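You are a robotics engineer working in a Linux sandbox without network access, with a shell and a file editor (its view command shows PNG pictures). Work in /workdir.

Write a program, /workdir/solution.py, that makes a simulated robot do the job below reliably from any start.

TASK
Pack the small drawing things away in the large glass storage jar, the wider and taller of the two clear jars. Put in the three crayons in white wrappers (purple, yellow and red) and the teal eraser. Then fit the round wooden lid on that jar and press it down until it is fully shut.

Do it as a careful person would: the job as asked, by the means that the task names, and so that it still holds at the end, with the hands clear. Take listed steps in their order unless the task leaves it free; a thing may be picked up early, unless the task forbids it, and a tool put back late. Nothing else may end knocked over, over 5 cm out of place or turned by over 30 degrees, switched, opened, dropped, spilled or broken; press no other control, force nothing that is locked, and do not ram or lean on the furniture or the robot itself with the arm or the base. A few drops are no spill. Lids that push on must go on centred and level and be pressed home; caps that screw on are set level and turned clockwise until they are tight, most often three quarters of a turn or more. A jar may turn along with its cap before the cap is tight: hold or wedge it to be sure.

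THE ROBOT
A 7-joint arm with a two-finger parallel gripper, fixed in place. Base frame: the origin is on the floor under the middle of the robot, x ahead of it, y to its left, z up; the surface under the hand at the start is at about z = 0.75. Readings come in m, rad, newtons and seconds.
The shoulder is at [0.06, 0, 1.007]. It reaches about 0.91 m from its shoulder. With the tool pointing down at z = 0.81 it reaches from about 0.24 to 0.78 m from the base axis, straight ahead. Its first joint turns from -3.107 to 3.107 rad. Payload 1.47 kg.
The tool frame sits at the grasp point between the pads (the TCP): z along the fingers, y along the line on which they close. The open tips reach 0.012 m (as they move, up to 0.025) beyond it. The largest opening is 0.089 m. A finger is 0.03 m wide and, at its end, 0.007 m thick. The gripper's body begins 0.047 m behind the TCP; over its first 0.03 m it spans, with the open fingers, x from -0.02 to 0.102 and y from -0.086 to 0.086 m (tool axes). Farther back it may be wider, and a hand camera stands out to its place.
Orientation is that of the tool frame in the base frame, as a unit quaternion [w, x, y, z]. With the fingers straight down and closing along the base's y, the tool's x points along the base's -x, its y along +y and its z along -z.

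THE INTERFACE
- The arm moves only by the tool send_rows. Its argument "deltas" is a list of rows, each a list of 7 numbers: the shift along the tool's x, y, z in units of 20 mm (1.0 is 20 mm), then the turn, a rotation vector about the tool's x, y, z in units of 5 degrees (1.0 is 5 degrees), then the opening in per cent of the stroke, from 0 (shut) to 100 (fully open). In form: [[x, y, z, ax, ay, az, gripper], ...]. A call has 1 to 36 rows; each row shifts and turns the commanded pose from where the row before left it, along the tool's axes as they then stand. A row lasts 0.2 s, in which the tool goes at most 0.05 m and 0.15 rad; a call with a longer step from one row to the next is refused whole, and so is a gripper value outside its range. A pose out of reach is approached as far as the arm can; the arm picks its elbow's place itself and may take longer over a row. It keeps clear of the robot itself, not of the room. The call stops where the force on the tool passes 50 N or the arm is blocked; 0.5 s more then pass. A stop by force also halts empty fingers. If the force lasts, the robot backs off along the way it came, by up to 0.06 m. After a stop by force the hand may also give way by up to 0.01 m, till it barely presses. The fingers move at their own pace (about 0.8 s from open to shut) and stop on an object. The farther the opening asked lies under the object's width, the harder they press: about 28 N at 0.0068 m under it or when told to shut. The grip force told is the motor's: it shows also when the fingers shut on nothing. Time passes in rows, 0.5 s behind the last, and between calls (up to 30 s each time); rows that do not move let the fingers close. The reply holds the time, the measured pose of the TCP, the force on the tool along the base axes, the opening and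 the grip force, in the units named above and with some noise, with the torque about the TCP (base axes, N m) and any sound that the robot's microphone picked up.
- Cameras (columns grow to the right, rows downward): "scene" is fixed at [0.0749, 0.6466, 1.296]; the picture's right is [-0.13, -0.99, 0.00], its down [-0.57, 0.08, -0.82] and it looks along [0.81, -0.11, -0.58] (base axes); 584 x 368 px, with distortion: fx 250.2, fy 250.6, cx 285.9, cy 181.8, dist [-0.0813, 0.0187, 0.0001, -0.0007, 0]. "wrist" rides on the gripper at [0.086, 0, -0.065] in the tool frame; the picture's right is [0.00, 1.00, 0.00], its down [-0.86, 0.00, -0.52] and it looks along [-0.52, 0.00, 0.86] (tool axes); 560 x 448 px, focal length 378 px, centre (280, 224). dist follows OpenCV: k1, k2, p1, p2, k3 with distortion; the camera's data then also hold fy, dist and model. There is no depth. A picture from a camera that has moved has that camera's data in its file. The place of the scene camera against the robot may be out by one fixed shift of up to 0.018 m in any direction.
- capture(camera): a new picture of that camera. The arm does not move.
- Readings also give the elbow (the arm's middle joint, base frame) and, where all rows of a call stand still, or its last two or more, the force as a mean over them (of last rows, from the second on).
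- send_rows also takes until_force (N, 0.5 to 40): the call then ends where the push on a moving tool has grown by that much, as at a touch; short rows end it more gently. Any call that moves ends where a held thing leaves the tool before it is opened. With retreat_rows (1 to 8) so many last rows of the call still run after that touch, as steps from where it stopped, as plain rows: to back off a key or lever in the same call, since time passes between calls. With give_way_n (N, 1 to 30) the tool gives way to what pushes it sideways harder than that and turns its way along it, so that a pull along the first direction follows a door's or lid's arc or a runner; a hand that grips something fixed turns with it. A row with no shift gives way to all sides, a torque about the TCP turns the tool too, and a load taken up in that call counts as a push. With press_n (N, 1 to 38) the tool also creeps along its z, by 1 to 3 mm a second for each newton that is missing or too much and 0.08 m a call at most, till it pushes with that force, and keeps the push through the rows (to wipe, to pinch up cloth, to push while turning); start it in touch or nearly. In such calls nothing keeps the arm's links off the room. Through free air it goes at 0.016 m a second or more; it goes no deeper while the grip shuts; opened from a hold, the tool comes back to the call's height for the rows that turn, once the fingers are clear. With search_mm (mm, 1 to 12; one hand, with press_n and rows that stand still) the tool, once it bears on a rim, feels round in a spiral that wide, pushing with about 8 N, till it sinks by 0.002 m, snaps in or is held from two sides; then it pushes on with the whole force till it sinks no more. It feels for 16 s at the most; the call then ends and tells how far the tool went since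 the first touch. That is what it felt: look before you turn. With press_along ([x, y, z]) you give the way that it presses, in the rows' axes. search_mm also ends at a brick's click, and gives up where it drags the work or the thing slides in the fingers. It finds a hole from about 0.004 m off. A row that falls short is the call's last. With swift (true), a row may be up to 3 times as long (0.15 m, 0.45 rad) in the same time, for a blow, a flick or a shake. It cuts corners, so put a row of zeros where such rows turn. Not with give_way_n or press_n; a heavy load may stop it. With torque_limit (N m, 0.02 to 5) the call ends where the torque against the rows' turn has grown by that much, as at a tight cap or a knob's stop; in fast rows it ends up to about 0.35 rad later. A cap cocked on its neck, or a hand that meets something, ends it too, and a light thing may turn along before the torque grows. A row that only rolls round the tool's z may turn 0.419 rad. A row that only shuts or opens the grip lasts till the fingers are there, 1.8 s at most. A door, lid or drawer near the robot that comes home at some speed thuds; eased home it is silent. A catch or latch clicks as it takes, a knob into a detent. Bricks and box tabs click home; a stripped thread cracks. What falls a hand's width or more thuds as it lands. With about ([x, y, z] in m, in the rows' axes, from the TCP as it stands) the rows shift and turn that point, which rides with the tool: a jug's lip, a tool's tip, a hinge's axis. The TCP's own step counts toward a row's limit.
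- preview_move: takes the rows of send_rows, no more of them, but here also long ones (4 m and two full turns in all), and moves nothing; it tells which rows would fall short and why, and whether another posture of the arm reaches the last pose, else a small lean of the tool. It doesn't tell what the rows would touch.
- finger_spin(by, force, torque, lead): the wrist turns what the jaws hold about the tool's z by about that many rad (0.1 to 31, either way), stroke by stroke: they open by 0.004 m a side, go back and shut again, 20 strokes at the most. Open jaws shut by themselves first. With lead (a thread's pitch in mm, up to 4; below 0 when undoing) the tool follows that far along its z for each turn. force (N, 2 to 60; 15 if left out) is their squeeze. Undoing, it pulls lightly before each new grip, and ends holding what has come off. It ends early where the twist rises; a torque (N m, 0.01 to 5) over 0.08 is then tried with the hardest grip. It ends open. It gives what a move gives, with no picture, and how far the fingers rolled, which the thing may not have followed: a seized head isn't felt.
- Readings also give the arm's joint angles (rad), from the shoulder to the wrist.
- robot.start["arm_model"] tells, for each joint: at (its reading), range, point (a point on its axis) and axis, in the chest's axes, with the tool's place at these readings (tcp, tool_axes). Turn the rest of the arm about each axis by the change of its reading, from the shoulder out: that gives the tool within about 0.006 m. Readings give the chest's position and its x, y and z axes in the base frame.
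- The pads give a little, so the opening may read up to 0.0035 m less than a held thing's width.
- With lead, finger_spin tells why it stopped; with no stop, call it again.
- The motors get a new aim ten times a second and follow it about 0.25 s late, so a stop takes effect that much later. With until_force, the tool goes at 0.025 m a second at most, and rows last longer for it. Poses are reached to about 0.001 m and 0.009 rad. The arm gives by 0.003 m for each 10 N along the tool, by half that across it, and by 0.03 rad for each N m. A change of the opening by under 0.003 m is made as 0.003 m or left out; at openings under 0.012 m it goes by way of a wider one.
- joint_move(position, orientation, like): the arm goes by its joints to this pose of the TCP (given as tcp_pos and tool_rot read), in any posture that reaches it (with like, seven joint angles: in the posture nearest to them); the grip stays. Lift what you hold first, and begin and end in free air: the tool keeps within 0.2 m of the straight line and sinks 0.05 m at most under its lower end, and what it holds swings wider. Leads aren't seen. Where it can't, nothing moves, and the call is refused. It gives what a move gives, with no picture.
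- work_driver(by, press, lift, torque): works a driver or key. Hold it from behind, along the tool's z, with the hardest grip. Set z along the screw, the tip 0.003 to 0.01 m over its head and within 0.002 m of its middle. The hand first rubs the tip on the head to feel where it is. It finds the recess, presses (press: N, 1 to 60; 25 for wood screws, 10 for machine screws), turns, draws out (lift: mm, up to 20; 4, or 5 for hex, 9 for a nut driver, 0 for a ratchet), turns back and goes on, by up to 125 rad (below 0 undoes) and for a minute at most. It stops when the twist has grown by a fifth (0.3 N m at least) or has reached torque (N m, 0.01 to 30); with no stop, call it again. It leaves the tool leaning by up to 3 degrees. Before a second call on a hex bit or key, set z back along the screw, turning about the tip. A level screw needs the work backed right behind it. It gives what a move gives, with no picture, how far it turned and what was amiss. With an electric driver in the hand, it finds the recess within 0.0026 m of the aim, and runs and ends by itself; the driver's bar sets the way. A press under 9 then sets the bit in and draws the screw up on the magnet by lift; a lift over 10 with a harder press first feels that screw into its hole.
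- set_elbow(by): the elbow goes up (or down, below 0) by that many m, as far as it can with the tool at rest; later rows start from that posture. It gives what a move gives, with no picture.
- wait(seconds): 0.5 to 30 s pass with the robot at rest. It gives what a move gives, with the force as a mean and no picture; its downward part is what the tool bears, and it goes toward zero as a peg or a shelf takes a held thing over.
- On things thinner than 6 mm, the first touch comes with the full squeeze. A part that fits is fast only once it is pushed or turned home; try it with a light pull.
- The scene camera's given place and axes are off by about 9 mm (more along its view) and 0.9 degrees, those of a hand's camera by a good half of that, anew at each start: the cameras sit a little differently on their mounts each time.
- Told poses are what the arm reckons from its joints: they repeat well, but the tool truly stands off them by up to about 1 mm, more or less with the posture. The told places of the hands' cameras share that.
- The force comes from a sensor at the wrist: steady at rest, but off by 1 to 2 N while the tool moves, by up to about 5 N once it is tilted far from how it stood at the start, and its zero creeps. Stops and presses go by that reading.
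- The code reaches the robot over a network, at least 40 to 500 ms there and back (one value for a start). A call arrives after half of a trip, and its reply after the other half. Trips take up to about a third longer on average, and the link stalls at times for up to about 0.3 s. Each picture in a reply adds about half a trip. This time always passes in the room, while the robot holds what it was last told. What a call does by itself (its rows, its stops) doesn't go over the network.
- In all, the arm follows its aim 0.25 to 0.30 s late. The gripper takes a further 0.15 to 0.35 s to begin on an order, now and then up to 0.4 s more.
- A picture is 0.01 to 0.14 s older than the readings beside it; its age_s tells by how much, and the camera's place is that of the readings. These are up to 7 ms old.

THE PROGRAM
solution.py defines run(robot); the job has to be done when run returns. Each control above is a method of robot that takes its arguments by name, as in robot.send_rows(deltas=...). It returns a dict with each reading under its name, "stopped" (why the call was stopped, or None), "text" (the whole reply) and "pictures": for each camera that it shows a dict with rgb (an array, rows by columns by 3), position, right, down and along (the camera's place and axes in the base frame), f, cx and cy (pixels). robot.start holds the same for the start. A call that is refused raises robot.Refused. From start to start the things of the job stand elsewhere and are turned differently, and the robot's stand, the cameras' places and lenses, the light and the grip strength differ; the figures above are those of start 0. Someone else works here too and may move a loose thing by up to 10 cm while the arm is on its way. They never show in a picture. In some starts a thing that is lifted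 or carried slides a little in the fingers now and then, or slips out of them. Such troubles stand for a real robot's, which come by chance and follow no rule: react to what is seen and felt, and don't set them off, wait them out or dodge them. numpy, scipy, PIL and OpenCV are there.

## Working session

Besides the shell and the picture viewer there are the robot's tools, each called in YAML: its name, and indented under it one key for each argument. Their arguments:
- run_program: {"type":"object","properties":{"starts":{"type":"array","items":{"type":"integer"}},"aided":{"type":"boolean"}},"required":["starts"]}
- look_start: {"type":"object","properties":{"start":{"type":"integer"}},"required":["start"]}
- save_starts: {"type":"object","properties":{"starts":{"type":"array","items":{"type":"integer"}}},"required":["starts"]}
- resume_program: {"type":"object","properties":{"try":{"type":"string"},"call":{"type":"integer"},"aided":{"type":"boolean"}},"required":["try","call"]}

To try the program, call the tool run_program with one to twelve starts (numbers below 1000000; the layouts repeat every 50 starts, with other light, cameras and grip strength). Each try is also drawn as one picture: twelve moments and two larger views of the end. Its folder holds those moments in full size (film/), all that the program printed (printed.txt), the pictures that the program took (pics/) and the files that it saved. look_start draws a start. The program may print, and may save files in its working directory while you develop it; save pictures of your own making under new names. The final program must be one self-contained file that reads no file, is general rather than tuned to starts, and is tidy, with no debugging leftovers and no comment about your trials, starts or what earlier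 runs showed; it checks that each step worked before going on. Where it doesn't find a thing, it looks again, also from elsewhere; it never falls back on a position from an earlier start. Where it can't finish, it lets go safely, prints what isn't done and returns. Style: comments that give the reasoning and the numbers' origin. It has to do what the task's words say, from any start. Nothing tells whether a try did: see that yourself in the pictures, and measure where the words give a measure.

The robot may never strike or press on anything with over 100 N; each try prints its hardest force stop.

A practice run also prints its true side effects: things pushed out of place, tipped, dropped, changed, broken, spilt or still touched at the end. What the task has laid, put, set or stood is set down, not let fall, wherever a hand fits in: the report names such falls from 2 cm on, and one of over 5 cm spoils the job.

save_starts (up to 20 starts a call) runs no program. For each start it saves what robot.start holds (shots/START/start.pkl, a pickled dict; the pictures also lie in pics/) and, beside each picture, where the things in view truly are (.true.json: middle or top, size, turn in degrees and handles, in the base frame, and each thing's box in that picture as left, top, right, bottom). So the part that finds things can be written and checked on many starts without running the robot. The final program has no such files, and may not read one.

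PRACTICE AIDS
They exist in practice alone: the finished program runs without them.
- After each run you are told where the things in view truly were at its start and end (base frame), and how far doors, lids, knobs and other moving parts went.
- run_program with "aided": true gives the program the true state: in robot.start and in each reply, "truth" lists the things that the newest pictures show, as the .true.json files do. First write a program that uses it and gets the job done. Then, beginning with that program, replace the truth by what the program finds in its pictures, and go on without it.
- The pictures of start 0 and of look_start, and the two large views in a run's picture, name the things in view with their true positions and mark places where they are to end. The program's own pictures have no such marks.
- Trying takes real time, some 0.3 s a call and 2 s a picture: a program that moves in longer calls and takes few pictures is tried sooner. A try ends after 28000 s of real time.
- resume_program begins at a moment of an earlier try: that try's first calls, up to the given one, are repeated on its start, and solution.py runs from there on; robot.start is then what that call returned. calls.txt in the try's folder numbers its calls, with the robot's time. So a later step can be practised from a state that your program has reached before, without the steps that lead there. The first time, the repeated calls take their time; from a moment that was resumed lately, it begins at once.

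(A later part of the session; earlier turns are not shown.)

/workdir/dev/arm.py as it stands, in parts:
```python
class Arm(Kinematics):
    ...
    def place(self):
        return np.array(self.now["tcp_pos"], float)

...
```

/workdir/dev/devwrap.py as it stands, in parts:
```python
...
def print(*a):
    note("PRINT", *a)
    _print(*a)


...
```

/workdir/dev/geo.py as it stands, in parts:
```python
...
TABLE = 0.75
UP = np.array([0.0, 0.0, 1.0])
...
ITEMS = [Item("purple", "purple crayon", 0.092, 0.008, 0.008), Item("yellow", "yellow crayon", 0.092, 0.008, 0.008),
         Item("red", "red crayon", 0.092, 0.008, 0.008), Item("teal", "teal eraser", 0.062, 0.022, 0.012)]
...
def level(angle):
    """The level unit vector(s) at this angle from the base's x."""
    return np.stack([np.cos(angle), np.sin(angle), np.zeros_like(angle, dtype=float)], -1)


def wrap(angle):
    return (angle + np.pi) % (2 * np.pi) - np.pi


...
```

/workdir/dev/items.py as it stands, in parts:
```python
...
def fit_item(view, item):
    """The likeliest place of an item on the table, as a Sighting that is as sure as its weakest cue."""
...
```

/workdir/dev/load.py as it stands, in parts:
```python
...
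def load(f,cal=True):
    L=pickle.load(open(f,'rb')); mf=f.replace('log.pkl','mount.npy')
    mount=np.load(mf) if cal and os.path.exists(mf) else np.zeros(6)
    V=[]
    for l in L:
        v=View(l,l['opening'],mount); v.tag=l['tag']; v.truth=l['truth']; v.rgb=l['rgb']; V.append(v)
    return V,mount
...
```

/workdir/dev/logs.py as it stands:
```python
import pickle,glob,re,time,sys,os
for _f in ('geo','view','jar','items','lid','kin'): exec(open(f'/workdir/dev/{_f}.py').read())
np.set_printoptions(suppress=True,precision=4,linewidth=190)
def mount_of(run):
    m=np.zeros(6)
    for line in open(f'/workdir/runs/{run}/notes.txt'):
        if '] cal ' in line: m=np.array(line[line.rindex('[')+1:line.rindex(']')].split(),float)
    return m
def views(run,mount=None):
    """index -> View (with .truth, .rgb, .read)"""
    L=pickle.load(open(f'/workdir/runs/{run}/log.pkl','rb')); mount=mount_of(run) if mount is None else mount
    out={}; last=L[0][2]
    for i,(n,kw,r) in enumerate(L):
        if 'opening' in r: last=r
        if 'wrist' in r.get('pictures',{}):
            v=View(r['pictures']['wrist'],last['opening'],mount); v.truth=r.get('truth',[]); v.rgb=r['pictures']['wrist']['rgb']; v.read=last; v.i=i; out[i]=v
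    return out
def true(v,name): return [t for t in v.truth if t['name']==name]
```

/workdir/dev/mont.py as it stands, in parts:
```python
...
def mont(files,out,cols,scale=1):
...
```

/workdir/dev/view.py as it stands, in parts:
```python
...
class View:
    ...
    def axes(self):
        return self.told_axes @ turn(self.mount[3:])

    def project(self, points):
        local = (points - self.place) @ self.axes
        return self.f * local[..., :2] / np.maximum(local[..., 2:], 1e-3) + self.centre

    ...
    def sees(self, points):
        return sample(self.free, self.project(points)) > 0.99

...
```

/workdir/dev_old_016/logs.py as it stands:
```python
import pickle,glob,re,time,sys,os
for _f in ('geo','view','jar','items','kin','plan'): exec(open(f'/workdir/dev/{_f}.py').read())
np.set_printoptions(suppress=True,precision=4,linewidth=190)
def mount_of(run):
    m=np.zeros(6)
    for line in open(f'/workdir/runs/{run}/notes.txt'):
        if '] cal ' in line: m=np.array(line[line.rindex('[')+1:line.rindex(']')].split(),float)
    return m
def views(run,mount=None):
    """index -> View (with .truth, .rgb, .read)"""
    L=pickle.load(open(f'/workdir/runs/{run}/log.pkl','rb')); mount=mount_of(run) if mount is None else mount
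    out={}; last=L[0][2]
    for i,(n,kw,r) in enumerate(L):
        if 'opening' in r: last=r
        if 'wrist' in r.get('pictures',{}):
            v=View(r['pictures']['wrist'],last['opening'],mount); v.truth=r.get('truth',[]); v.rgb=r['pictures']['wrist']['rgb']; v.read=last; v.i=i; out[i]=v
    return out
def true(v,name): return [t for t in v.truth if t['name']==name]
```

View /workdir/start0/pics/000_scene.png

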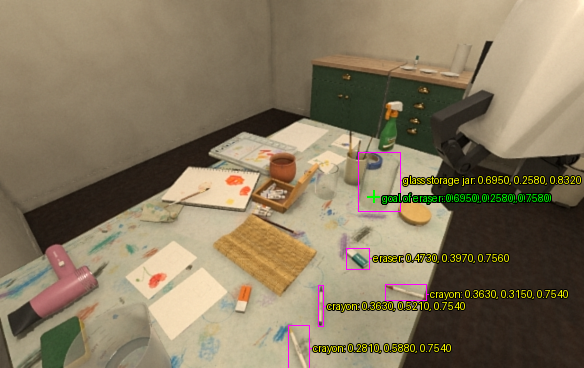

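```bash
cd /workdir && cat dev/t_scores.py dev/show.py dev/lay.py dev/t_pinch.py dev/mont.py; cat runs/019_start6/notes.txt | cut -c1-330; ls runs/016_start15
```

```text
exec(open('/workdir/dev/logs.py').read())
which=sys.argv[1].split(','); rows=[]
for run in sys.argv[2:]:
    Vs=views(run)
    for v in Vs.values():
        if v.read['grasp_force']>5 or v.axes[2,2]>-0.5 or v.place[2]<0.9: continue
        if v.i>140 and v.i%3: continue
        for item in ITEMS:
            if item.colour not in which: continue
            T=[t for t in v.truth if t['name']==item.name.split()[1] and not (t['name']=='eraser' and abs(t['yaw']-165)<.5 and t['centre'][1]>0.65) and t['centre'][2]<0.7575]
            s=find_item([v],item)
            if s.pose is None: continue
            t=min(T,key=lambda t:np.linalg.norm(t['centre'][:2]-s.pose[:2]),default=None)
            d=np.linalg.norm(t['centre'][:2]-s.pose[:2]) if t else 9
            a=np.degrees(wrap(s.pose[2]-np.radians(t['yaw']))) if t else 0
            rows.append((run,v.i,item.colour,s.sure,d,a,v.place[2],s.item.width,*s.pose))
pickle.dump(rows,open('/tmp/scores_%s.pkl'%which[0],'wb'))
for col in which:
  for name,lo,hi in (('overview',1.2,2),('hover',1.1,1.2),('close',0,1.1)):
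    R=[r for r in rows if r[2]==col and lo<r[6]<=hi]
    ok=[r for r in R if r[4]<0.006]; bad=sorted([r for r in R if r[4]>=0.006],key=lambda r:-r[3])
    if ok: print(col,name,'true n',len(ok),'sure pct',np.percentile([r[3] for r in ok],[0,10,50]).round(2),'err',np.percentile([r[4]*1000 for r in ok],[50,95]).round(1),'yaw',np.percentile([abs((r[5]+90)%180-90) for r in ok],[50,95]).round(1),'widths',set(r[7] for r in ok))
    print('    false',[(r[0][4:],r[1],round(r[3],2),round(r[4],3)) for r in bad[:5]])
import pickle,sys,numpy as np
np.set_printoptions(suppress=True,precision=3,linewidth=200)
def show(run,a,b,names=()):
    L=pickle.load(open(f'runs/{run}/log.pkl','rb'))
    for i in range(a,min(b,len(L))):
        n,kw,r=L[i]
        T=[(t['name'][:6],t['centre'],t.get('yaw'),t.get('tilt')) for t in r.get('truth',[]) if t['name'] in names]
        if n=='capture': print(i,'cap',T); continue
        print(i,n[:4],len(kw.get('deltas',[])),'g%.0f'%kw['deltas'][-1][6] if 'deltas' in kw else '','t%.1f'%r['clock'],r['tcp_pos'],r['opening'],r['grasp_force'],r['wrist_force'],(r['stopped'] or '')[:45],'THUD' if 'thud' in r['text'] else '',T if '-t' in sys.argv else '')
if __name__=='__main__': show(sys.argv[1],int(sys.argv[2]),int(sys.argv[3]),sys.argv[4].split(',') if len(sys.argv)>4 else ())
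exec(open('dev/base.py').read())
import json
def truth(s):
    th={}
    for c in ['scene','wrist']:
        for t in json.load(open(f'shots/{s}/pics/000_{c}.true.json'))['things']:
            th[(t['name'],tuple(t.get('centre',[0,0,0])))]=t
    return list(th.values())
def seg(t):
    c=np.array(t['centre'][:2]); d=np.array([np.cos(np.radians(t['yaw'])),np.sin(np.radians(t['yaw']))])
    return c+np.linspace(-.5,.5,21)[:,None]*d*t['size'][0]
if __name__=='__main__':
  im=np.full((900,1200,3),255,np.uint8)
  U=np.array([-1,1])/2**.5; V=np.array([1,1])/2**.5
  for s in range(40):
    d=pickle.load(open(f'shots/{s}/start.pkl','rb')); p=d['pictures']['wrist']
    g=cv2.GaussianBlur(p['rgb'],(0,0),1.5)[...,1]
    # table edge distance along V
    vs=np.arange(0.25,0.6,0.002); prof=[]
    for v in vs:
        X=np.c_[np.outer(np.linspace(-0.4,0.5,60),U)+v*V,np.full(60,.75)]-p['position']
        u=p['f']*(X@p['right'])/(X@p['along'])+p['cx']; w=p['f']*(X@p['down'])/(X@p['along'])+p['cy']
        ok=(u>0)&(u<559)&(w>0)&(w<280)
        prof.append(np.median(g[w[ok].astype(int),u[ok].astype(int)]) if ok.sum()>3 else np.nan)
    ed=vs[np.nanargmax(np.diff(prof))]
    T=truth(s); J=np.array([t for t in T if t['name']=='glass storage jar'][0]['centre'][:2])
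    it=[t for t in T if t['name'] in('crayon','eraser')]
    dj=[round(np.linalg.norm(seg(t)-J,axis=1).min()-.05,3) for t in it]
    dc=[round(np.linalg.norm(np.array(t['centre'][:2])-J)-.05,3) for t in it]
    dm=min(np.linalg.norm(seg(a)[:,None]-seg(b)[None],axis=2).min() for i,a in enumerate(it) for b in it[:i])
    print(s,'edge %.3f'%ed,'jar v %.3f u %.3f'%(J@V-ed,J@U),'min end/centre to wall',min(dj),min(dc),'mutual %.3f'%dm,'v',np.round([np.array(t['centre'][:2])@V-ed for t in it],2),'u',np.round([np.array(t['centre'][:2])@U for t in it],2))
import pickle,sys
for f in ('geo','view','jar','items','kin','plan'): exec(open(f'dev/{f}.py').read())
np.set_printoptions(suppress=True,precision=2,linewidth=200)
st=pickle.load(open('shots/0/start.pkl','rb'))
K=Kinematics(st)
V=level(np.pi/4); U=level(3*np.pi/4)
def flat(heading,side,dip=0):
    z=np.cos(dip)*level(heading)-np.sin(dip)*UP
    x=side*level(heading+np.pi/2)
    return np.c_[x,np.cross(z,x),z]
rng=np.random.default_rng(0)
for edge,u in ((0.385,-0.22),(0.485,-0.32)):
  for yaw in (-30,0,30):
    for side in (1,-1):
        p=(edge-0.025)*V+u*U+0.7625*UP
        T=flat(np.pi/4+np.radians(yaw),side)
        sols=[]
        for q5 in (-2.5,-1.5,0,1.5,2.5):
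          for q6 in (-1,1.3):
            for q7 in (-1.5,1.5):
              q=K.solve(p,T,np.array([K.bearing(p-0.25*T[:,2]),0.3,0,2.0,q5,q6,q7]))
              if q is not None and abs(q[2])<1 and not any(np.abs(q-s).max()<0.6 for s in sols): sols.append(q)
        print(edge,u,yaw,side,*sols,sep='\n     ')
print(K.limits)
import sys,cv2,numpy as np
def mont(files,out,cols,scale=1):
    ims=[cv2.imread(f) if isinstance(f,str) else f for f in files]
    h=max(i.shape[0] for i in ims);w=max(i.shape[1] for i in ims)
    rows=(len(ims)+cols-1)//cols
    M=np.zeros((rows*h,cols*w,3),np.uint8)
    for k,i in enumerate(ims):
        M[k//cols*h:k//cols*h+i.shape[0],k%cols*w:k%cols*w+i.shape[1]]=i
    if scale!=1: M=cv2.resize(M,None,fx=scale,fy=scale,interpolation=cv2.INTER_CUBIC if scale>1 else cv2.INTER_AREA)
    cv2.imwrite(out,M)
if __name__=='__main__':
    mont(sys.argv[4:],sys.argv[1],int(sys.argv[2]),float(sys.argv[3]))
[5] above [0.6517 0.2001 1.0697] 0.0700 0.1000 [-0.1, 0.2, 0.3] [0.325, 0.616, 0.003, 0.887, -0.003, 1.639, -0.459] [('lid', [0.608, 0.156, 0.763], 0), ('glass storage jar', [0.582, 0.367, 0.832], 0)]
[9] pushed [0.5846 0.1323 0.7754] 0.0700 0.1000 [0.1, -0.1, 0.1] [0.236, 0.504, 0.012, 1.95, -0.01, 0.686, -0.531] [('lid', [0.549, 0.097, 0.763], 0), ('glass storage jar', [0.582, 0.367, 0.832], 0)]
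[12] over [0.5873 0.1355 0.9258] 0.0700 0.200 [0.1, 0.1, 0.0] [0.227, 0.281, 0.026, 1.806, -0.003, 1.052, -0.534] [('lid', [0.549, 0.097, 0.763], 0), ('glass storage jar', [0.582, 0.367, 0.832], 0)]
[12] [-0.7143  0.0883  0.1326  2.558   1.5905  1.5467  2.0665]
[16] flat high [0.4896 0.0109 0.9632] 0.0700 0.0000 [0.2, -0.3, -0.3] [-0.679, 0.089, 0.096, 2.555, 1.59, 1.55, 2.073] [('lid', [0.549, 0.097, 0.763], 0), ('glass storage jar', [0.582, 0.367, 0.832], 0)]
[20] back [0.4894 0.0115 0.7627] 0.0502 0.1000 [-0.2, -0.4, -0.7] [-0.656, 0.791, 0.068, 2.297, 1.569, 1.524, 1.627] [('lid', [0.549, 0.097, 0.763], 0), ('glass storage jar', [0.582, 0.367, 0.832], 0)]
[23] at [0.5176 0.0519 0.7627] 0.0502 0.0000 [-0.1, -0.6, -0.3] [-0.59, 0.801, 0.141, 2.281, 1.684, 1.463, 1.625] [('lid', [0.549, 0.097, 0.763], 0), ('glass storage jar', [0.582, 0.367, 0.832], 0)]
[26] gripped [0.5177 0.0521 0.7626] 0.0251 26.200 [-0.4, -0.6, -0.2] [-0.59, 0.801, 0.141, 2.281, 1.684, 1.463, 1.625] [('lid', [0.549, 0.097, 0.763], 0), ('glass storage jar', [0.582, 0.367, 0.832], 0)]
[29] lifted [0.5336 0.077  1.0139] 0.0251 26.000 [0.1, -0.2, -0.8] [-0.576, -0.031, 0.25, 2.525, 1.805, 1.41, 2.192] [('lid', [0.565, 0.122, 1.014], 0), ('glass storage jar', [0.582, 0.367, 0.832], 0)]
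[29] place [0.5821 0.3192 0.9476] [-0.0001  0.0953 -0.0336]
[29] [-0.2744  0.3024  0.5566  1.8264  1.265   1.1214  2.7186]
[32] over jar [0.5838 0.3191 1.0668] 0.0251 26.400 [-0.1, 0.1, -0.3] [-0.262, 0.304, 0.543, 1.824, 1.269, 1.119, 2.723] [('lid', [0.584, 0.372, 1.05], 18), ('glass storage jar', [0.582, 0.367, 0.832], 0)]
[35] near jar [0.582  0.3193 0.9733] 0.0251 26.500 [0.1, -0.3, -0.7] [-0.234, 0.447, 0.527, 1.885, 1.299, 1.045, 2.524] [('lid', [0.581, 0.372, 0.956], 18), ('glass storage jar', [0.582, 0.367, 0.832], 0)]
[36]    stopped: stopped in row 15: the force on the tool changed by as much as was asked; the commanded po
[38] down [0.5824 0.3199 0.9472] 0.0251 26.300 [-0.1, -0.2, 0.6] [-0.227, 0.501, 0.522, 1.89, 1.314, 1.026, 2.456] [('lid', [0.582, 0.373, 0.931], 17), ('glass storage jar', [0.582, 0.367, 0.832], 0)]
[38] [ 0.0003  0.0007 -0.0004]
[42] opened [0.5815 0.3204 0.949 ] 0.0304 0.300 [0.5, -0.4, 0.1] [-0.222, 0.485, 0.522, 1.897, 1.312, 1.014, 2.473] [('lid', [0.582, 0.372, 0.93], 17), ('glass storage jar', [0.582, 0.367, 0.832], 0)]
[45] drawn [0.582  0.3121 0.9494] 0.0304 0.1000 [0.0, -0.4, -0.1] [-0.237, 0.489, 0.515, 1.897, 1.306, 1.044, 2.464] [('lid', [0.582, 0.372, 0.929], 16), ('glass storage jar', [0.582, 0.367, 0.832], 0)]
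[48] drawn [0.5818 0.3045 0.9489] 0.0304 0.1000 [-0.1, -0.4, -0.3] [-0.248, 0.475, 0.51, 1.911, 1.307, 1.045, 2.457] [('lid', [0.582, 0.37, 0.923], 8), ('glass storage jar', [0.582, 0.367, 0.832], 0)]
[51] drawn [0.5817 0.2964 0.9487] 0.0304 0.0000 [0.2, -0.3, -0.2] [-0.258, 0.473, 0.501, 1.909, 1.285, 1.066, 2.468] [('lid', [0.582, 0.37, 0.918], 0), ('glass storage jar', [0.582, 0.367, 0.832], 0)]
[54] away [0.5817 0.2763 1.049 ] 0.0304 0.0000 [0.3, 0.0, -0.1] [-0.312, 0.295, 0.49, 1.869, 1.258, 1.208, 2.655] [('lid', [0.582, 0.37, 0.918], 0), ('glass storage jar', [0.582, 0.367, 0.832], 0)]
[61]    stopped: stopped in row 15: the force on the tool changed by as much as was asked; the commanded po
[61] touch [0.0003 0.0008 0.0017] [0.1, -0.2, 1.2]
[62] press 6 [0.0006 0.0008 0.0016] [-0.7, -0.7, 5.5] chest axes: [[1.0, 0.0, 0.0001], [0.0, 1.0, 0.0001], [-0.000
[63] press 12 [0.001  0.0006 0.0013] [-0.5, -0.3, 10.8] chest axes: [[1.0, 0.0, 0.0002], [0.0, 1.0, 0.0001], [-0.000
[64]     heard: snap
[64] press 18 [ 0.0016  0.0003 -0.0002] [-2.0, -1.9, 15.8] heard: snap
[70] end [0.5494 0.3443 1.0693] 0.0000 19.800 [0.3, -0.1, 0.3] [0.595, 0.469, 0.03, 1.117, -0.016, 1.557, 0.017] [('lid', [0.582, 0.367, 0.917], 0), ('glass storage jar', [0.582, 0.367, 0.832], 0)]
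calls.txt
film
film.png
log.pkl
notes.txt
pics
printed.txt
solution.py
```

```bash
cd /workdir && cat > dev/t_er.py <<'EOF'
exec(open('/workdir/dev/logs.py').read())
exec(open('/workdir/dev/mont.py').read().split("if __name__")[0])
R=pickle.load(open('/tmp/scores_teal.pkl','rb'))
bad=[r for r in R if r[3]>0.5 and (0.005<r[4] or abs((r[5]+90)%180-90)>10)]
bad.sort(key=lambda r:(r[0],r[1]))
print(len(R),len(bad))
ims=[];cur=None
for r in bad[:40]:
    if cur!=r[0]: Vs=views(r[0]);cur=r[0]
    v=Vs[r[1]]; pose=np.array(r[8:11]); w=r[7]; h=0.034-w
    c=v.project(np.r_[pose[:2],TABLE+h]); s=int(0.06*v.f/np.linalg.norm(v.place-np.r_[pose[:2],TABLE]))
    M=np.array([[90/s,0,90-90/s*c[0]],[0,90/s,90-90/s*c[1]]])
    im=cv2.warpAffine(v.rgb[...,::-1].copy(),M,(180,180),flags=cv2.INTER_CUBIC)
    a=level(pose[2]);b=np.cross(UP,a)
    P=np.array([np.r_[pose[:2],TABLE+h]+x*a+y*b for x,y in((-.031,-w/2),(.031,-w/2),(.031,w/2),(-.031,w/2))])
    px=v.project(P)@M[:,:2].T+M[:,2]
    for p in px: cv2.circle(im,tuple(np.round(p).astype(int)),2,(0,0,255),-1)
    cv2.putText(im,f"{r[0][9:]}/{r[1]} {r[3]:.2f} d{r[4]*1000:.0f} w{w*1000:.0f}",(2,12),0,0.42,(255,0,0),1)
    ims.append(im)
mont(ims,'v/a.png',8)
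EOF
python3 dev/t_er.py
```

```text
257 78
```

View /workdir/v/a.png

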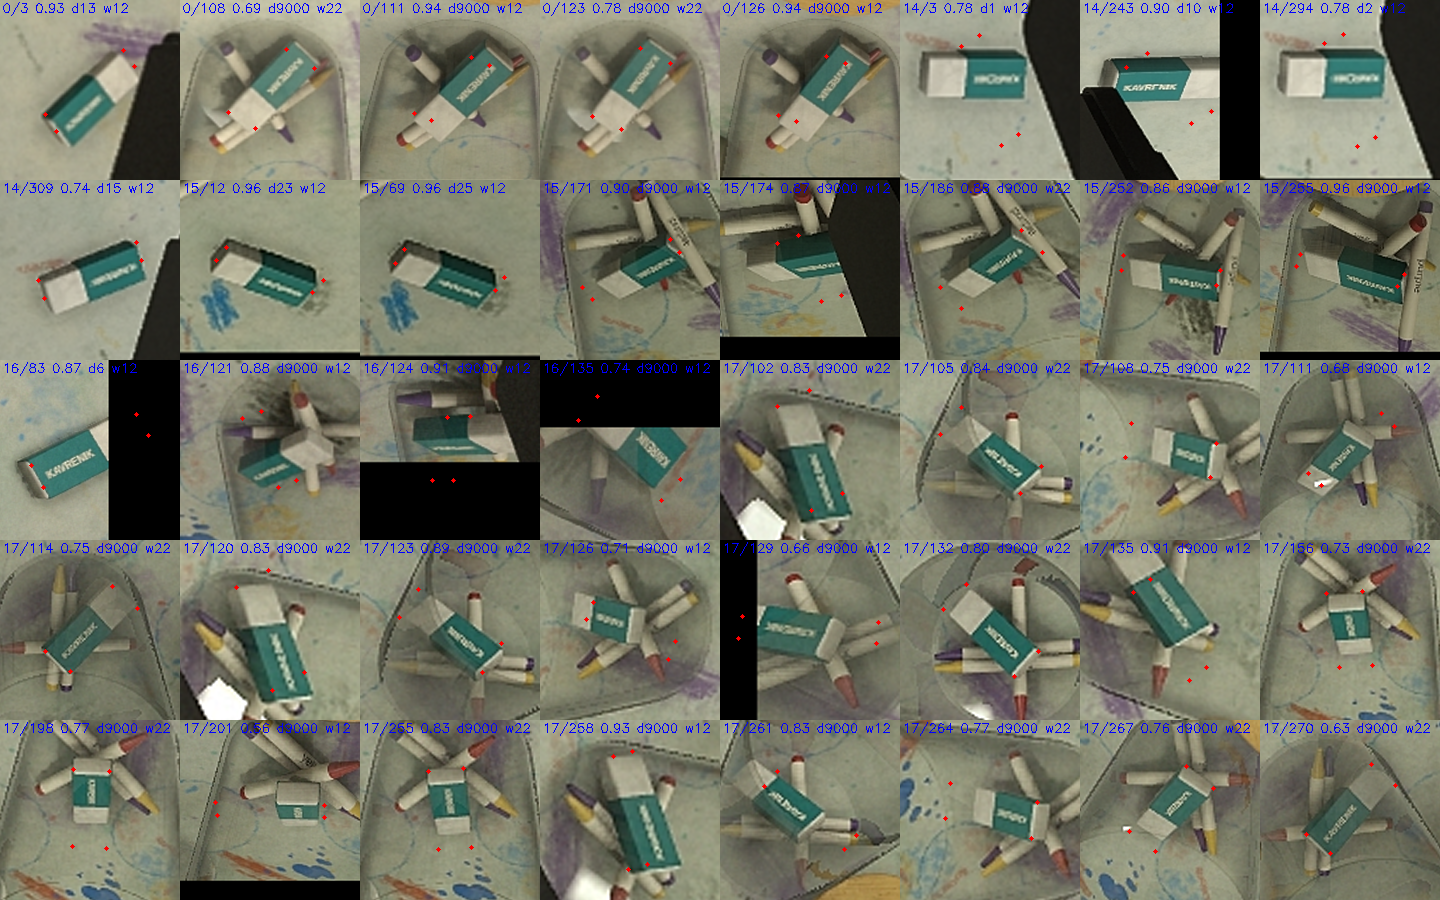

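```bash
cd /workdir && cat > dev/t_er2.py <<'EOF'
exec(open('/workdir/dev/logs.py').read())
item=ITEMS[3]; side=item._replace(width=item.height,height=item.width)
rows=[]
for run in sys.argv[1:]:
    Vs=views(run)
    for v in Vs.values():
        if v.read['grasp_force']>5 or v.axes[2,2]>-0.5 or v.place[2]<0.9: continue
        J=[t for t in v.truth if t['name']=='glass storage jar']
        T=[t for t in v.truth if t['name']=='eraser' and not (abs(t['yaw']-165)<.5 and t['centre'][1]>0.65)]
        if not T: continue
        t=T[0]
        if J and np.linalg.norm(np.array(t['centre'][:2])-J[0]['centre'][:2])<0.05: continue
        if not J and t['centre'][2]>0.7565 and run!='016_start20': continue
        full=v.sees(np.array(t['centre'])+np.linspace(-.031,.031,5)[:,None]*level(np.radians(t['yaw']))).all()
        out=[]
        for st in (item,side):
            s=fit_item(v,st)
            if s.pose is None: out+=[0,99,0]; continue
            out+=[s.sure,1000*np.linalg.norm(t['centre'][:2]-s.pose[:2]),np.degrees(wrap(s.pose[2]-np.radians(t['yaw'])))]
        rows.append((run,v.i,full,t['centre'][2],t['tilt'],v.place[2],*out))
        print(run[9:],v.i,'full' if full else 'part',t['centre'][2],t['tilt'],'%.2f'%v.place[2],'flat %.2f %4.1f %4.0f   side %.2f %4.1f %4.0f'%tuple(out))
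EOF
(python3 dev/t_er2.py 015_start0 016_start14 016_start15 016_start16 016_start17 > /tmp/e1.txt &  python3 dev/t_er2.py 016_start18 016_start19 016_start20 016_start21 > /tmp/e2.txt; wait); cat /tmp/e1.txt /tmp/e2.txt | wc -l;  cat /tmp/e1.txt /tmp/e2.txt | awk '$3=="full" && ($9>3 || $8<0.75 || $12>$8+0.05 || $4>0.757)'; echo; cat /tmp/e1.txt /tmp/e2.txt | awk '$3=="part" && ($8>0.5 || $12>0.5)'
```

```text
270
14 231 full 0.756 0 1.00 flat 0.97  3.1    0   side 0.69  6.6    1
15 12 full 0.756 0 1.14 flat 0.90  2.1   -1   side 0.96 23.3    2
15 69 full 0.756 0 1.14 flat 0.90  1.9   -1   side 0.96 24.6    6
15 90 full 0.756 0 1.24 flat 0.90  3.8    8   side 0.89 10.5    6
16 100 full 0.756 0 1.17 flat 0.70  0.6    1   side 0.57  5.3   -2
16 104 full 0.756 0 1.00 flat 0.74  0.3    1   side 0.68  5.7    1
20 12 full 0.756 0 1.14 flat 0.90  3.3   -2   side 0.95 22.5    6
20 48 full 0.756 0 1.14 flat 0.91  3.7   -1   side 0.95 23.2    6
21 6 full 0.756 0 1.25 flat 0.66  0.4    0   side 0.55  1.8  -11
21 84 full 0.756 0 1.25 flat 0.65  0.6   -1   side 0.56  2.1   11
21 102 full 0.756 0 1.25 flat 0.66  1.1    0   side 0.55  2.2   11

0 3 part 0.756 0 1.24 flat 0.73  2.5   -4   side 0.93 12.9   -5
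14 3 part 0.756 0 1.24 flat 0.62  4.8    1   side 0.78  1.2  119
14 243 part 0.756 0 0.95 flat 0.74  4.7  -22   side 0.90 10.4  -43
14 257 part 0.756 0 0.95 flat 0.84  3.4  -21   side 0.86 11.5  -40
14 271 part 0.756 0 0.95 flat 0.84 10.3  -86   side 0.88 14.4  -46
14 294 part 0.756 0 1.24 flat 0.55  5.9    1   side 0.78  1.6  115
14 309 part 0.756 0 1.24 flat 0.61  7.0    5   side 0.74 15.3   -0
16 83 part 0.756 0 1.00 flat 0.77  1.0   -3   side 0.87  5.6   -0
17 23 part 0.756 0 1.01 flat 0.95  3.1    2   side 0.87  6.8    2
17 65 part 0.756 0 1.01 flat 0.93  2.2   -1   side 0.86 13.6    0
18 19 part 0.756 0 1.17 flat 0.50 24.2  120   side 0.88 12.7   -2
19 45 part 0.756 0 1.00 flat 0.77  3.2   -4   side 0.95 19.8   -5
20 69 part 0.756 0 1.24 flat 0.46  7.4   11   side 0.77  3.7   74
21 12 part 0.756 0 1.15 flat 0.75  5.9  -12   side 0.82 16.3  -52
21 19 part 0.756 0 1.18 flat 0.86  2.5    2   side 0.88  5.2    3
21 40 part 0.756 0 1.18 flat 0.50  2.4    1   side 0.73 13.0    4
21 61 part 0.756 0 1.18 flat 0.63  2.3   -0   side 0.62  8.0    2
21 90 part 0.756 0 1.15 flat 0.73  3.7   -3   side 0.81 16.2  -51
21 267 part 0.756 0 1.14 flat 0.53 15.7  -36   side 0.85 26.5  -74
21 298 part 0.756 0 1.04 flat 0.65  1.4  -16   side 0.86  9.7  -42
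21 306 part 0.756 0 1.14 flat 0.78  2.0   -1   side 0.88 20.2    0
21 367 part 0.756 0 1.04 flat 0.50 21.1  -20   side 0.75 28.5  -90
```

```bash
cd /workdir && cat > dev/t_cr.py <<'EOF'
exec(open('/workdir/dev/logs.py').read())
exec(open('/workdir/dev/mont.py').read().split("if __name__")[0])
R=pickle.load(open('/tmp/scores_purple.pkl','rb'))
bad=[r for r in R if r[3]>0.4 and (0.005<r[4] or abs((r[5]+90)%180-90)>10)]
bad.sort(key=lambda r:(r[0],r[1]))
print(len(R),len(bad))
ims=[];cur=None
for r in bad:
    if cur!=r[0]:
        Vs=views(r[0]);cur=r[0]
    v=Vs[r[1]]; pose=np.array(r[8:11]); w=r[7]; h=w
    J=[np.array(t['centre']) for u in Vs.values() if u.i<=v.i for t in u.truth if t['name']=='glass storage jar'][-1]
    ray=np.r_[pose[:2],TABLE]+np.linspace(0,0.08,9)[:,None]*(v.place-np.r_[pose[:2],TABLE])/(v.place[2]-TABLE)
    if np.linalg.norm((ray-J)[:,:2],axis=1).min()<0.05: continue
    c=v.project(np.r_[pose[:2],TABLE+h]); s=int(0.07*v.f/np.linalg.norm(v.place-np.r_[pose[:2],TABLE]))
    M=np.array([[90/s,0,90-90/s*c[0]],[0,90/s,90-90/s*c[1]]])
    im=cv2.warpAffine(v.rgb[...,::-1].copy(),M,(180,180),flags=cv2.INTER_CUBIC)
    a=level(pose[2]);b=np.cross(UP,a)
    P=np.array([np.r_[pose[:2],TABLE+h]+x*a for x in(-.046,.046)])
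    px=v.project(P)@M[:,:2].T+M[:,2]
    for p in px: cv2.circle(im,tuple(np.round(p).astype(int)),2,(0,0,255),-1)
    cv2.putText(im,f"{r[0][9:]}/{r[1]} {r[2][0]} {r[3]:.2f} d{r[4]*1000:.0f}",(2,12),0,0.42,(255,0,0),1)
    ims.append((r[3],im))
print(len(ims))
mont([i for _,i in sorted(ims,key=lambda t:-t[0])[:32]],'v/a.png',8)
EOF
python3 dev/t_cr.py
```

```text
864 213
17
```

View /workdir/v/a.png

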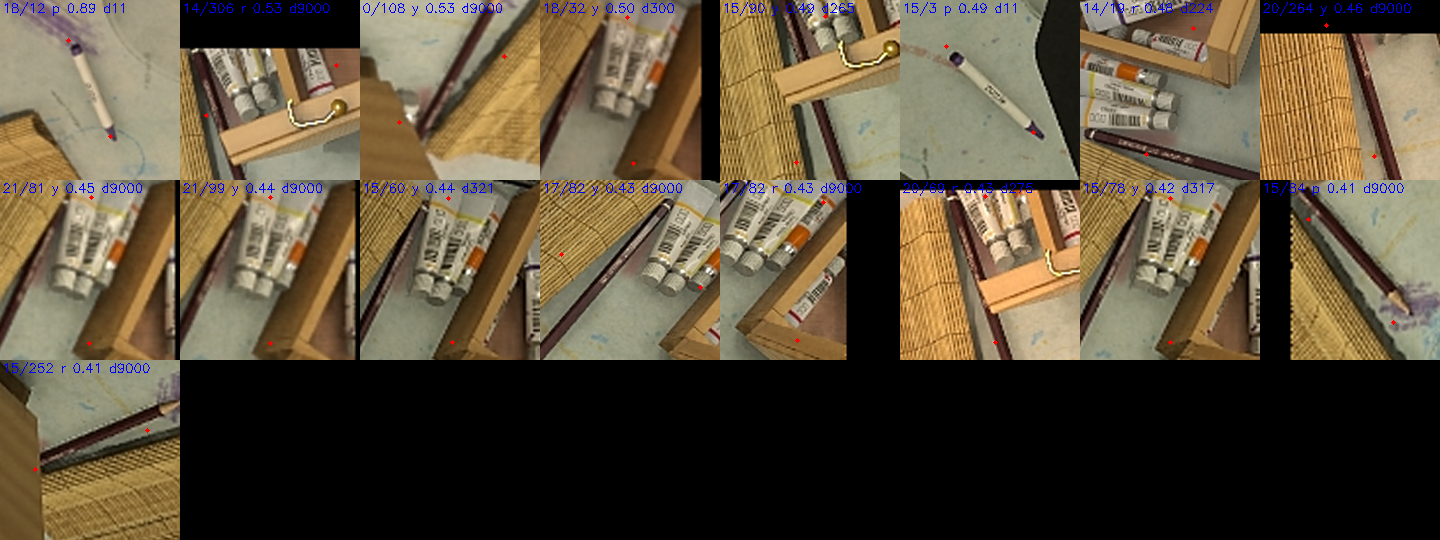

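```bash
cd /workdir && cat > dev/t_v.py <<'EOF'
exec(open('/workdir/dev/logs.py').read())
exec(open('/workdir/dev/mont.py').read().split("if __name__")[0])
Vs=views(sys.argv[1]); print(list(Vs))
ims=[]
for i in map(int,sys.argv[4:]):
    im=Vs[i].rgb[...,::-1].copy(); cv2.putText(im,str(i),(4,22),0,0.8,(0,255,255),2); ims.append(im)
if ims: mont(ims,'v/a.png',int(sys.argv[2]),float(sys.argv[3]))
EOF
python3 dev/t_v.py 019_start6 4 0.7 3 10 18 21 24 27 30 33 37 49 52 56 2>&1 | tail -3
```

```text
    im=Vs[i].rgb[...,::-1].copy(); cv2.putText(im,str(i),(4,22),0,0.8,(0,255,255),2); ims.append(im)
       ~~^^^
KeyError: 37
```

```bash
cd /workdir && python3 dev/t_v.py 019_start6 4 0.7 && python3 dev/t_v.py 019_start6 4 0.7 3 10 18 21 24 27 30 33 49 52 $(python3 dev/t_v.py 019_start6 4 0.7 | tr -d '[],' | awk '{print $(NF-2), $(NF-1)}')
```

```text
[0, 3, 7, 10, 14, 18, 21, 24, 27, 30, 33, 36, 40, 43, 46, 49, 52, 57, 67, 68]
[0, 3, 7, 10, 14, 18, 21, 24, 27, 30, 33, 36, 40, 43, 46, 49, 52, 57, 67, 68]
```

View /workdir/v/a.png

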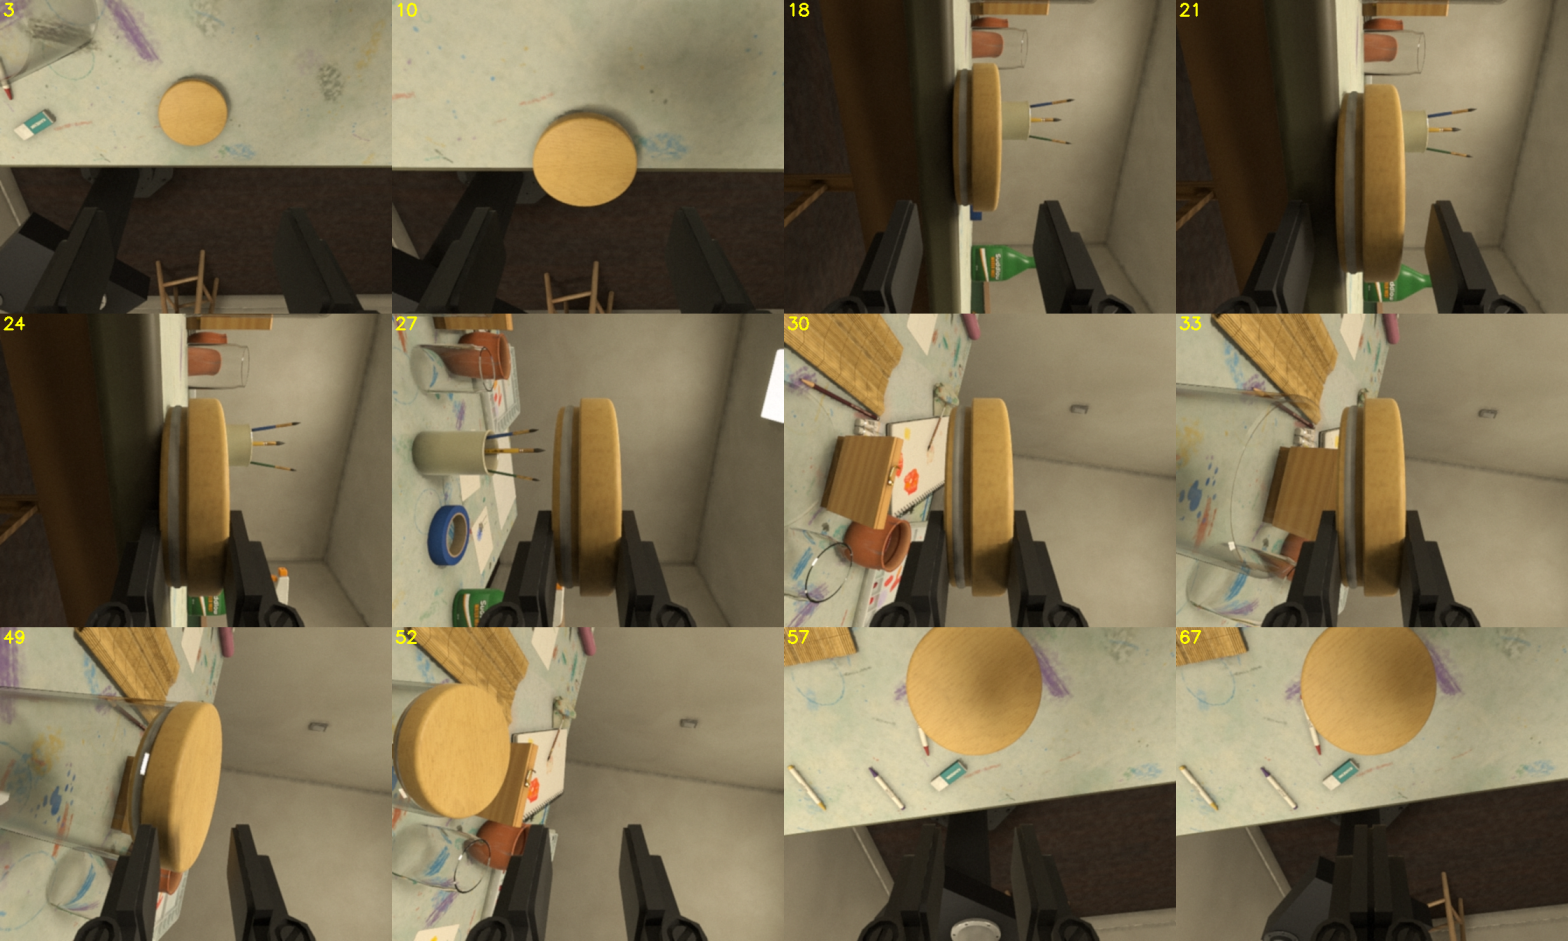

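```bash
cd /workdir && cat > /tmp/t.py <<'EOF'
exec(open('/workdir/dev/logs.py').read())
for run in ('016_start14','016_start16','016_start18','016_start20','016_start21','019_start6'):
    Vs=views(run); R=[]
    for v in Vs.values():
        red,green,blue=np.moveaxis(v.log,-1,0)
        tone=np.dstack([(red+green+blue)/3,red-green,blue-green])
        R.append(np.median(tone[tone[...,0]>np.percentile(tone[...,0],75)-0.5],0))
    R=np.array(R); print(run,'first',R[:4].round(2).tolist(),'\n   pct',np.percentile(R,[0,10,50,90,100],axis=0).T.round(2).tolist())
EOF
python3 /tmp/t.py; grep -n "PRINT\|stopped\|heard" runs/020_start20/notes.txt | cut -c1-150 | head -30; grep -n "PRINT\|heard" runs/016_start20/notes.txt | cut -c1-150 | head
```

```text
016_start14 first [[5.079999923706055, -0.009999999776482582, -0.10999999940395355], [5.079999923706055, -0.009999999776482582, -0.11999999731779099], [5.039999961853027, -0.009999999776482582, -0.11999999731779099], [5.070000171661377, -0.009999999776482582, -0.11999999731779099]] 
   pct [[4.88, 4.95, 5.03, 5.11, 5.15], [-0.02, -0.01, -0.01, -0.01, -0.01], [-0.13, -0.12, -0.12, -0.12, -0.11]]
016_start16 first [[5.110000133514404, 0.009999999776482582, -0.14000000059604645], [5.050000190734863, 0.009999999776482582, -0.14000000059604645], [5.019999980926514, 0.009999999776482582, -0.14000000059604645], [5.03000020980835, 0.009999999776482582, -0.14000000059604645]] 
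   pct [[4.76, 4.87, 4.95, 5.05, 5.12], [0.0, 0.01, 0.01, 0.01, 0.02], [-0.15, -0.15, -0.14, -0.14, -0.14]]
016_start18 first [[5.050000190734863, 0.05000000074505806, -0.17000000178813934], [5.119999885559082, 0.05000000074505806, -0.17000000178813934], [4.929999828338623, 0.05000000074505806, -0.17000000178813934], [5.03000020980835, 0.05000000074505806, -0.17000000178813934]] 
   pct [[4.76, 4.86, 4.97, 5.09, 5.12], [0.04, 0.05, 0.05, 0.05, 0.07], [-0.19, -0.19, -0.18, -0.17, -0.16]]
016_start20 first [[5.269999980926514, 0.09000000357627869, -0.1899999976158142], [5.210000038146973, 0.09000000357627869, -0.20000000298023224], [5.199999809265137, 0.09000000357627869, -0.20000000298023224], [5.170000076293945, 0.09000000357627869, -0.20000000298023224]] 
   pct [[4.99, 5.09, 5.18, 5.25, 5.32], [0.08, 0.09, 0.09, 0.09, 0.11], [-0.22, -0.21, -0.2, -0.2, -0.19]]
016_start21 first [[5.199999809265137, -0.0, -0.17000000178813934], [5.079999923706055, -0.009999999776482582, -0.17000000178813934], [5.119999885559082, 0.0, -0.17000000178813934], [5.139999866485596, 0.0, -0.17000000178813934]] 
   pct [[4.87, 4.99, 5.07, 5.15, 5.24], [-0.01, -0.01, 0.0, 0.0, 0.02], [-0.19, -0.18, -0.17, -0.17, -0.17]]
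019_start6 first [[5.179999828338623, 0.03999999910593033, -0.1899999976158142], [5.090000152587891, 0.03999999910593033, -0.20000000298023224], [5.150000095367432, 0.03999999910593033, -0.20000000298023224], [5.050000190734863, 0.03999999910593033, -0.20999999344348907]] 
   pct [[4.67, 4.7, 4.93, 5.15, 5.18], [0.04, 0.04, 0.08, 0.09, 0.1], [-0.25, -0.25, -0.23, -0.2, -0.19]]
1:[1] ['stopped', 'text', 'clock', 'tcp_pos', 'tool_rot', 'wrist_force', 'mean force', 'ft_torque', 'opening', 'grasp_force', 'joint angles', 'elbow',
11:[21]    stopped: stopped in row 1: the held thing left the tool; the commanded pose is now the measured one
12:[21]     heard: thud
13:stopped in row 1: the held thing left the tool; 
20:[37]     heard: thud
23:[54] PRINT purple crayon: it slipped out on the way
52:[76] PRINT purple crayon False
64:[98] PRINT yellow crayon True
77:[121] PRINT red crayon True
88:[133]     heard: thud
90:[133] PRINT teal eraser: it slipped out as it was lifted
104:[149]     heard: thud
106:[149] PRINT teal eraser: it slipped out as it was lifted
129:[180] PRINT teal eraser: it does not stay in one place
```

```bash
cd /workdir && cat dev/x4.py; cut -c1-200 runs/020_start20/notes.txt | sed -n 2,40p; python3 dev/show.py 016_start20 26 40 crayon | cut -c1-200; python3 dev/show.py 016_start20 130 150 eraser | cut -c1-200
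```

```text
class _S(dict): pass
def run(robot):
    st = robot.start
    note(list(st.keys()))
    tool = Rotation.from_quat(np.roll(st["tool_rot"], -1)).as_matrix()
    def rows(d, n): return [[*(tool.T @ d / n / 0.02), 0, 0, 0, 100 * 0.013 / 0.089]] * n
    robot.capture(camera="wrist")
    for k in range(14):
        r = robot.send_rows(deltas=rows(0.02 * UP, 1))
        c = robot.capture(camera="wrist")
        note(r["clock"], r["tcp_pos"], r["opening"], r["grasp_force"], [(np.round((np.array(t["centre"]) - r["tcp_pos"]) * 1000), t["yaw"], t["tilt"]) for t in c["truth"] if t["name"] == "eraser"][:1])
[4] 187.900 [0.244, 0.5267, 0.7989] 0.0221 18.900 [(array([ -1.,  21., -24.]), 93.0, 1)]
[6] 188.700 [0.2431, 0.5265, 0.8193] 0.0221 18.300 [(array([ -1.,  21., -23.]), 93.0, 1)]
[8] 189.600 [0.2437, 0.5267, 0.8396] 0.0221 18.300 [(array([ -1.,  20., -24.]), 93.0, 1)]
[10] 190.500 [0.2436, 0.5267, 0.8593] 0.0221 19.000 [(array([ -2.,  20., -23.]), 93.0, 1)]
[12] 191.300 [0.2431, 0.5264, 0.8784] 0.0221 18.400 [(array([ -1.,  21., -23.]), 93.0, 1)]
[14] 192.200 [0.2434, 0.5264, 0.899] 0.0221 18.600 [(array([ -1.,  21., -24.]), 93.0, 1)]
[16] 193.000 [0.2435, 0.527, 0.9194] 0.0221 18.000 [(array([ -2.,  21., -23.]), 93.0, 1)]
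[18] 194.100 [0.2434, 0.5273, 0.9396] 0.0221 18.100 [(array([ -1.,  21., -24.]), 93.0, 1)]
[20] 194.900 [0.2435, 0.5269, 0.9589] 0.0221 18.400 [(array([ -2.,  20., -24.]), 93.0, 1)]
[21]    stopped: stopped in row 1: the held thing left the tool; the commanded pose is now the measured one
[21]     heard: thud
stopped in row 1: the held thing left the tool; 
[22] 196.100 [0.2434, 0.5274, 0.9791] 0.0129 0.1000 [(array([  17.,   17., -223.]), -155.0, 180)]
[24] 196.900 [0.243, 0.5273, 0.9988] 0.0129 0.0000 [(array([  17.,   17., -243.]), -155.0, 180)]
[26] 197.800 [0.2429, 0.5272, 1.0191] 0.0129 0.1000 [(array([  17.,   17., -263.]), -155.0, 180)]
[28] 198.600 [0.243, 0.527, 1.0398] 0.0129 0.0000 [(array([  17.,   17., -284.]), -155.0, 180)]
[30] 199.500 [0.2432, 0.5276, 1.0584] 0.0129 0.1000 [(array([  17.,   16., -302.]), -155.0, 180)]
26 send 3 g0 t37.9 [0.4123, 0.3412, 0.78] 0.0082 22.4 [0.1, 0.3, 0.0]   
27 send 13 g0 t41.1 [0.4116, 0.3427, 1.0695] 0.0082 22.8 [0.1, 0.2, -0.5]   
28 join 0  t43.4 [0.5004, 0.3996, 1.0702] 0.0082 23.5 [0.1, -0.1, -0.2]   
29 send 3 g0 t44.7 [0.5299, 0.4268, 1.0141] 0.0082 23.1 [0.0, 0.1, -0.5]   
30 send 1 g0 t45.4 [0.5296, 0.4269, 1.0143] 0.0082 22.7 [-0.1, 0.1, -0.4]   
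31 cap [('crayon', [0.529, 0.427, 0.974], 102.0, 50), ('crayon', [0.354, 0.583, 0.754], 31.0, 0), ('crayon', [0.189, 0.474, 0.754], 131.0, 0)]
32 send 26 g0 t51.3 [0.53, 0.4266, 0.8877] 0.0082 22.6 [0.1, -0.1, 0.2]   
33 send 1 g0 t52.1 [0.5301, 0.4264, 0.8883] 0.0082 23.2 [0.1, -0.2, 0.0]   
34 cap [('crayon', [0.53, 0.426, 0.848], 102.0, 50), ('crayon', [0.354, 0.583, 0.754], 31.0, 0), ('crayon', [0.189, 0.474, 0.754], 131.0, 0)]
35 send 8 g0 t54.6 [0.5006, 0.4, 1.0705] 0.0082 23.0 [-0.3, 0.2, 0.3]   
36 send 3 g100 t56.5 [0.5005, 0.4001, 1.0701] 0.0887 0.1 [0.2, 0.0, -0.5]  THUD 
37 join 0  t58.5 [0.1968, 0.5493, 1.1427] 0.0887 0.1 [0.2, 0.3, 0.1]   
38 send 1 g100 t59.2 [0.1961, 0.5489, 1.1423] 0.0887 0.1 [-0.1, -0.1, -0.1]   
39 cap [('crayon', [0.529, 0.428, 0.759], 23.0, 54), ('crayon', [0.354, 0.583, 0.754], 31.0, 0), ('crayon', [0.189, 0.474, 0.754], 131.0, 0)]
130 send 6 g52 t185.2 [0.2434, 0.5274, 0.7793] 0.0459 0.1 [0.3, -0.1, 0.1]   
131 send 3 g15 t187.0 [0.2434, 0.5275, 0.7796] 0.0221 18.4 [0.1, 0.3, 0.7]   
132 send 13 g15 t190.1 [0.247, 0.5287, 1.0613] 0.0129 0.1 [-0.3, -0.1, 0.3] stopped in row 13: the held thing left the to THUD 
133 send 3 g100 t192.1 [0.2472, 0.5288, 1.0616] 0.0887 0.1 [-0.2, 0.2, 0.0]   
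134 join 0  t193.9 [0.1961, 0.5492, 1.1429] 0.0887 0.1 [0.0, -0.1, 0.3]   
135 send 1 g100 t194.7 [0.1962, 0.549, 1.1427] 0.0887 0.0 [-0.2, 0.1, 0.0]   
136 cap []
137 send 1 g100 t196.1 [0.1962, 0.549, 1.1427] 0.0887 0.1 [0.1, -0.1, -0.1]   
138 join 0  t198.1 [0.2549, 0.5223, 1.0696] 0.0887 0.0 [0.0, 0.1, -0.2]   
139 send 1 g100 t198.8 [0.2548, 0.5226, 1.07] 0.0887 0.1 [0.0, -0.3, -0.2]   
140 cap []
141 send 1 g60 t200.4 [0.2548, 0.5226, 1.07] 0.0527 0.1 [0.1, 0.0, 0.0]   
142 send 6 g60 t202.2 [0.2559, 0.5238, 0.9007] 0.0527 0.0 [0.3, 0.4, 0.2]   
143 send 1 g60 t203.0 [0.2555, 0.5234, 0.9004] 0.0527 0.0 [0.2, 0.2, -0.1]   
144 cap []
145 send 4 g60 t204.6 [0.2549, 0.5244, 0.8095] 0.0527 0.0 [-0.1, 0.1, -0.1]   
146 send 7 g60 t206.6 [0.254, 0.5242, 0.7796] 0.0527 0.1 [0.1, 0.4, 0.0]   
147 send 3 g15 t208.4 [0.254, 0.5242, 0.7797] 0.0221 19.0 [0.3, 0.1, 0.5]   
148 send 13 g15 t210.4 [0.2542, 0.5236, 0.9298] 0.0129 0.0 [-0.2, 0.0, -0.1] stopped in row 8: the held thing left the too THUD 
149 send 6 g15 t212.2 [0.2543, 0.5237, 1.0704] 0.0129 0.1 [0.0, 0.1, 0.2]   
```

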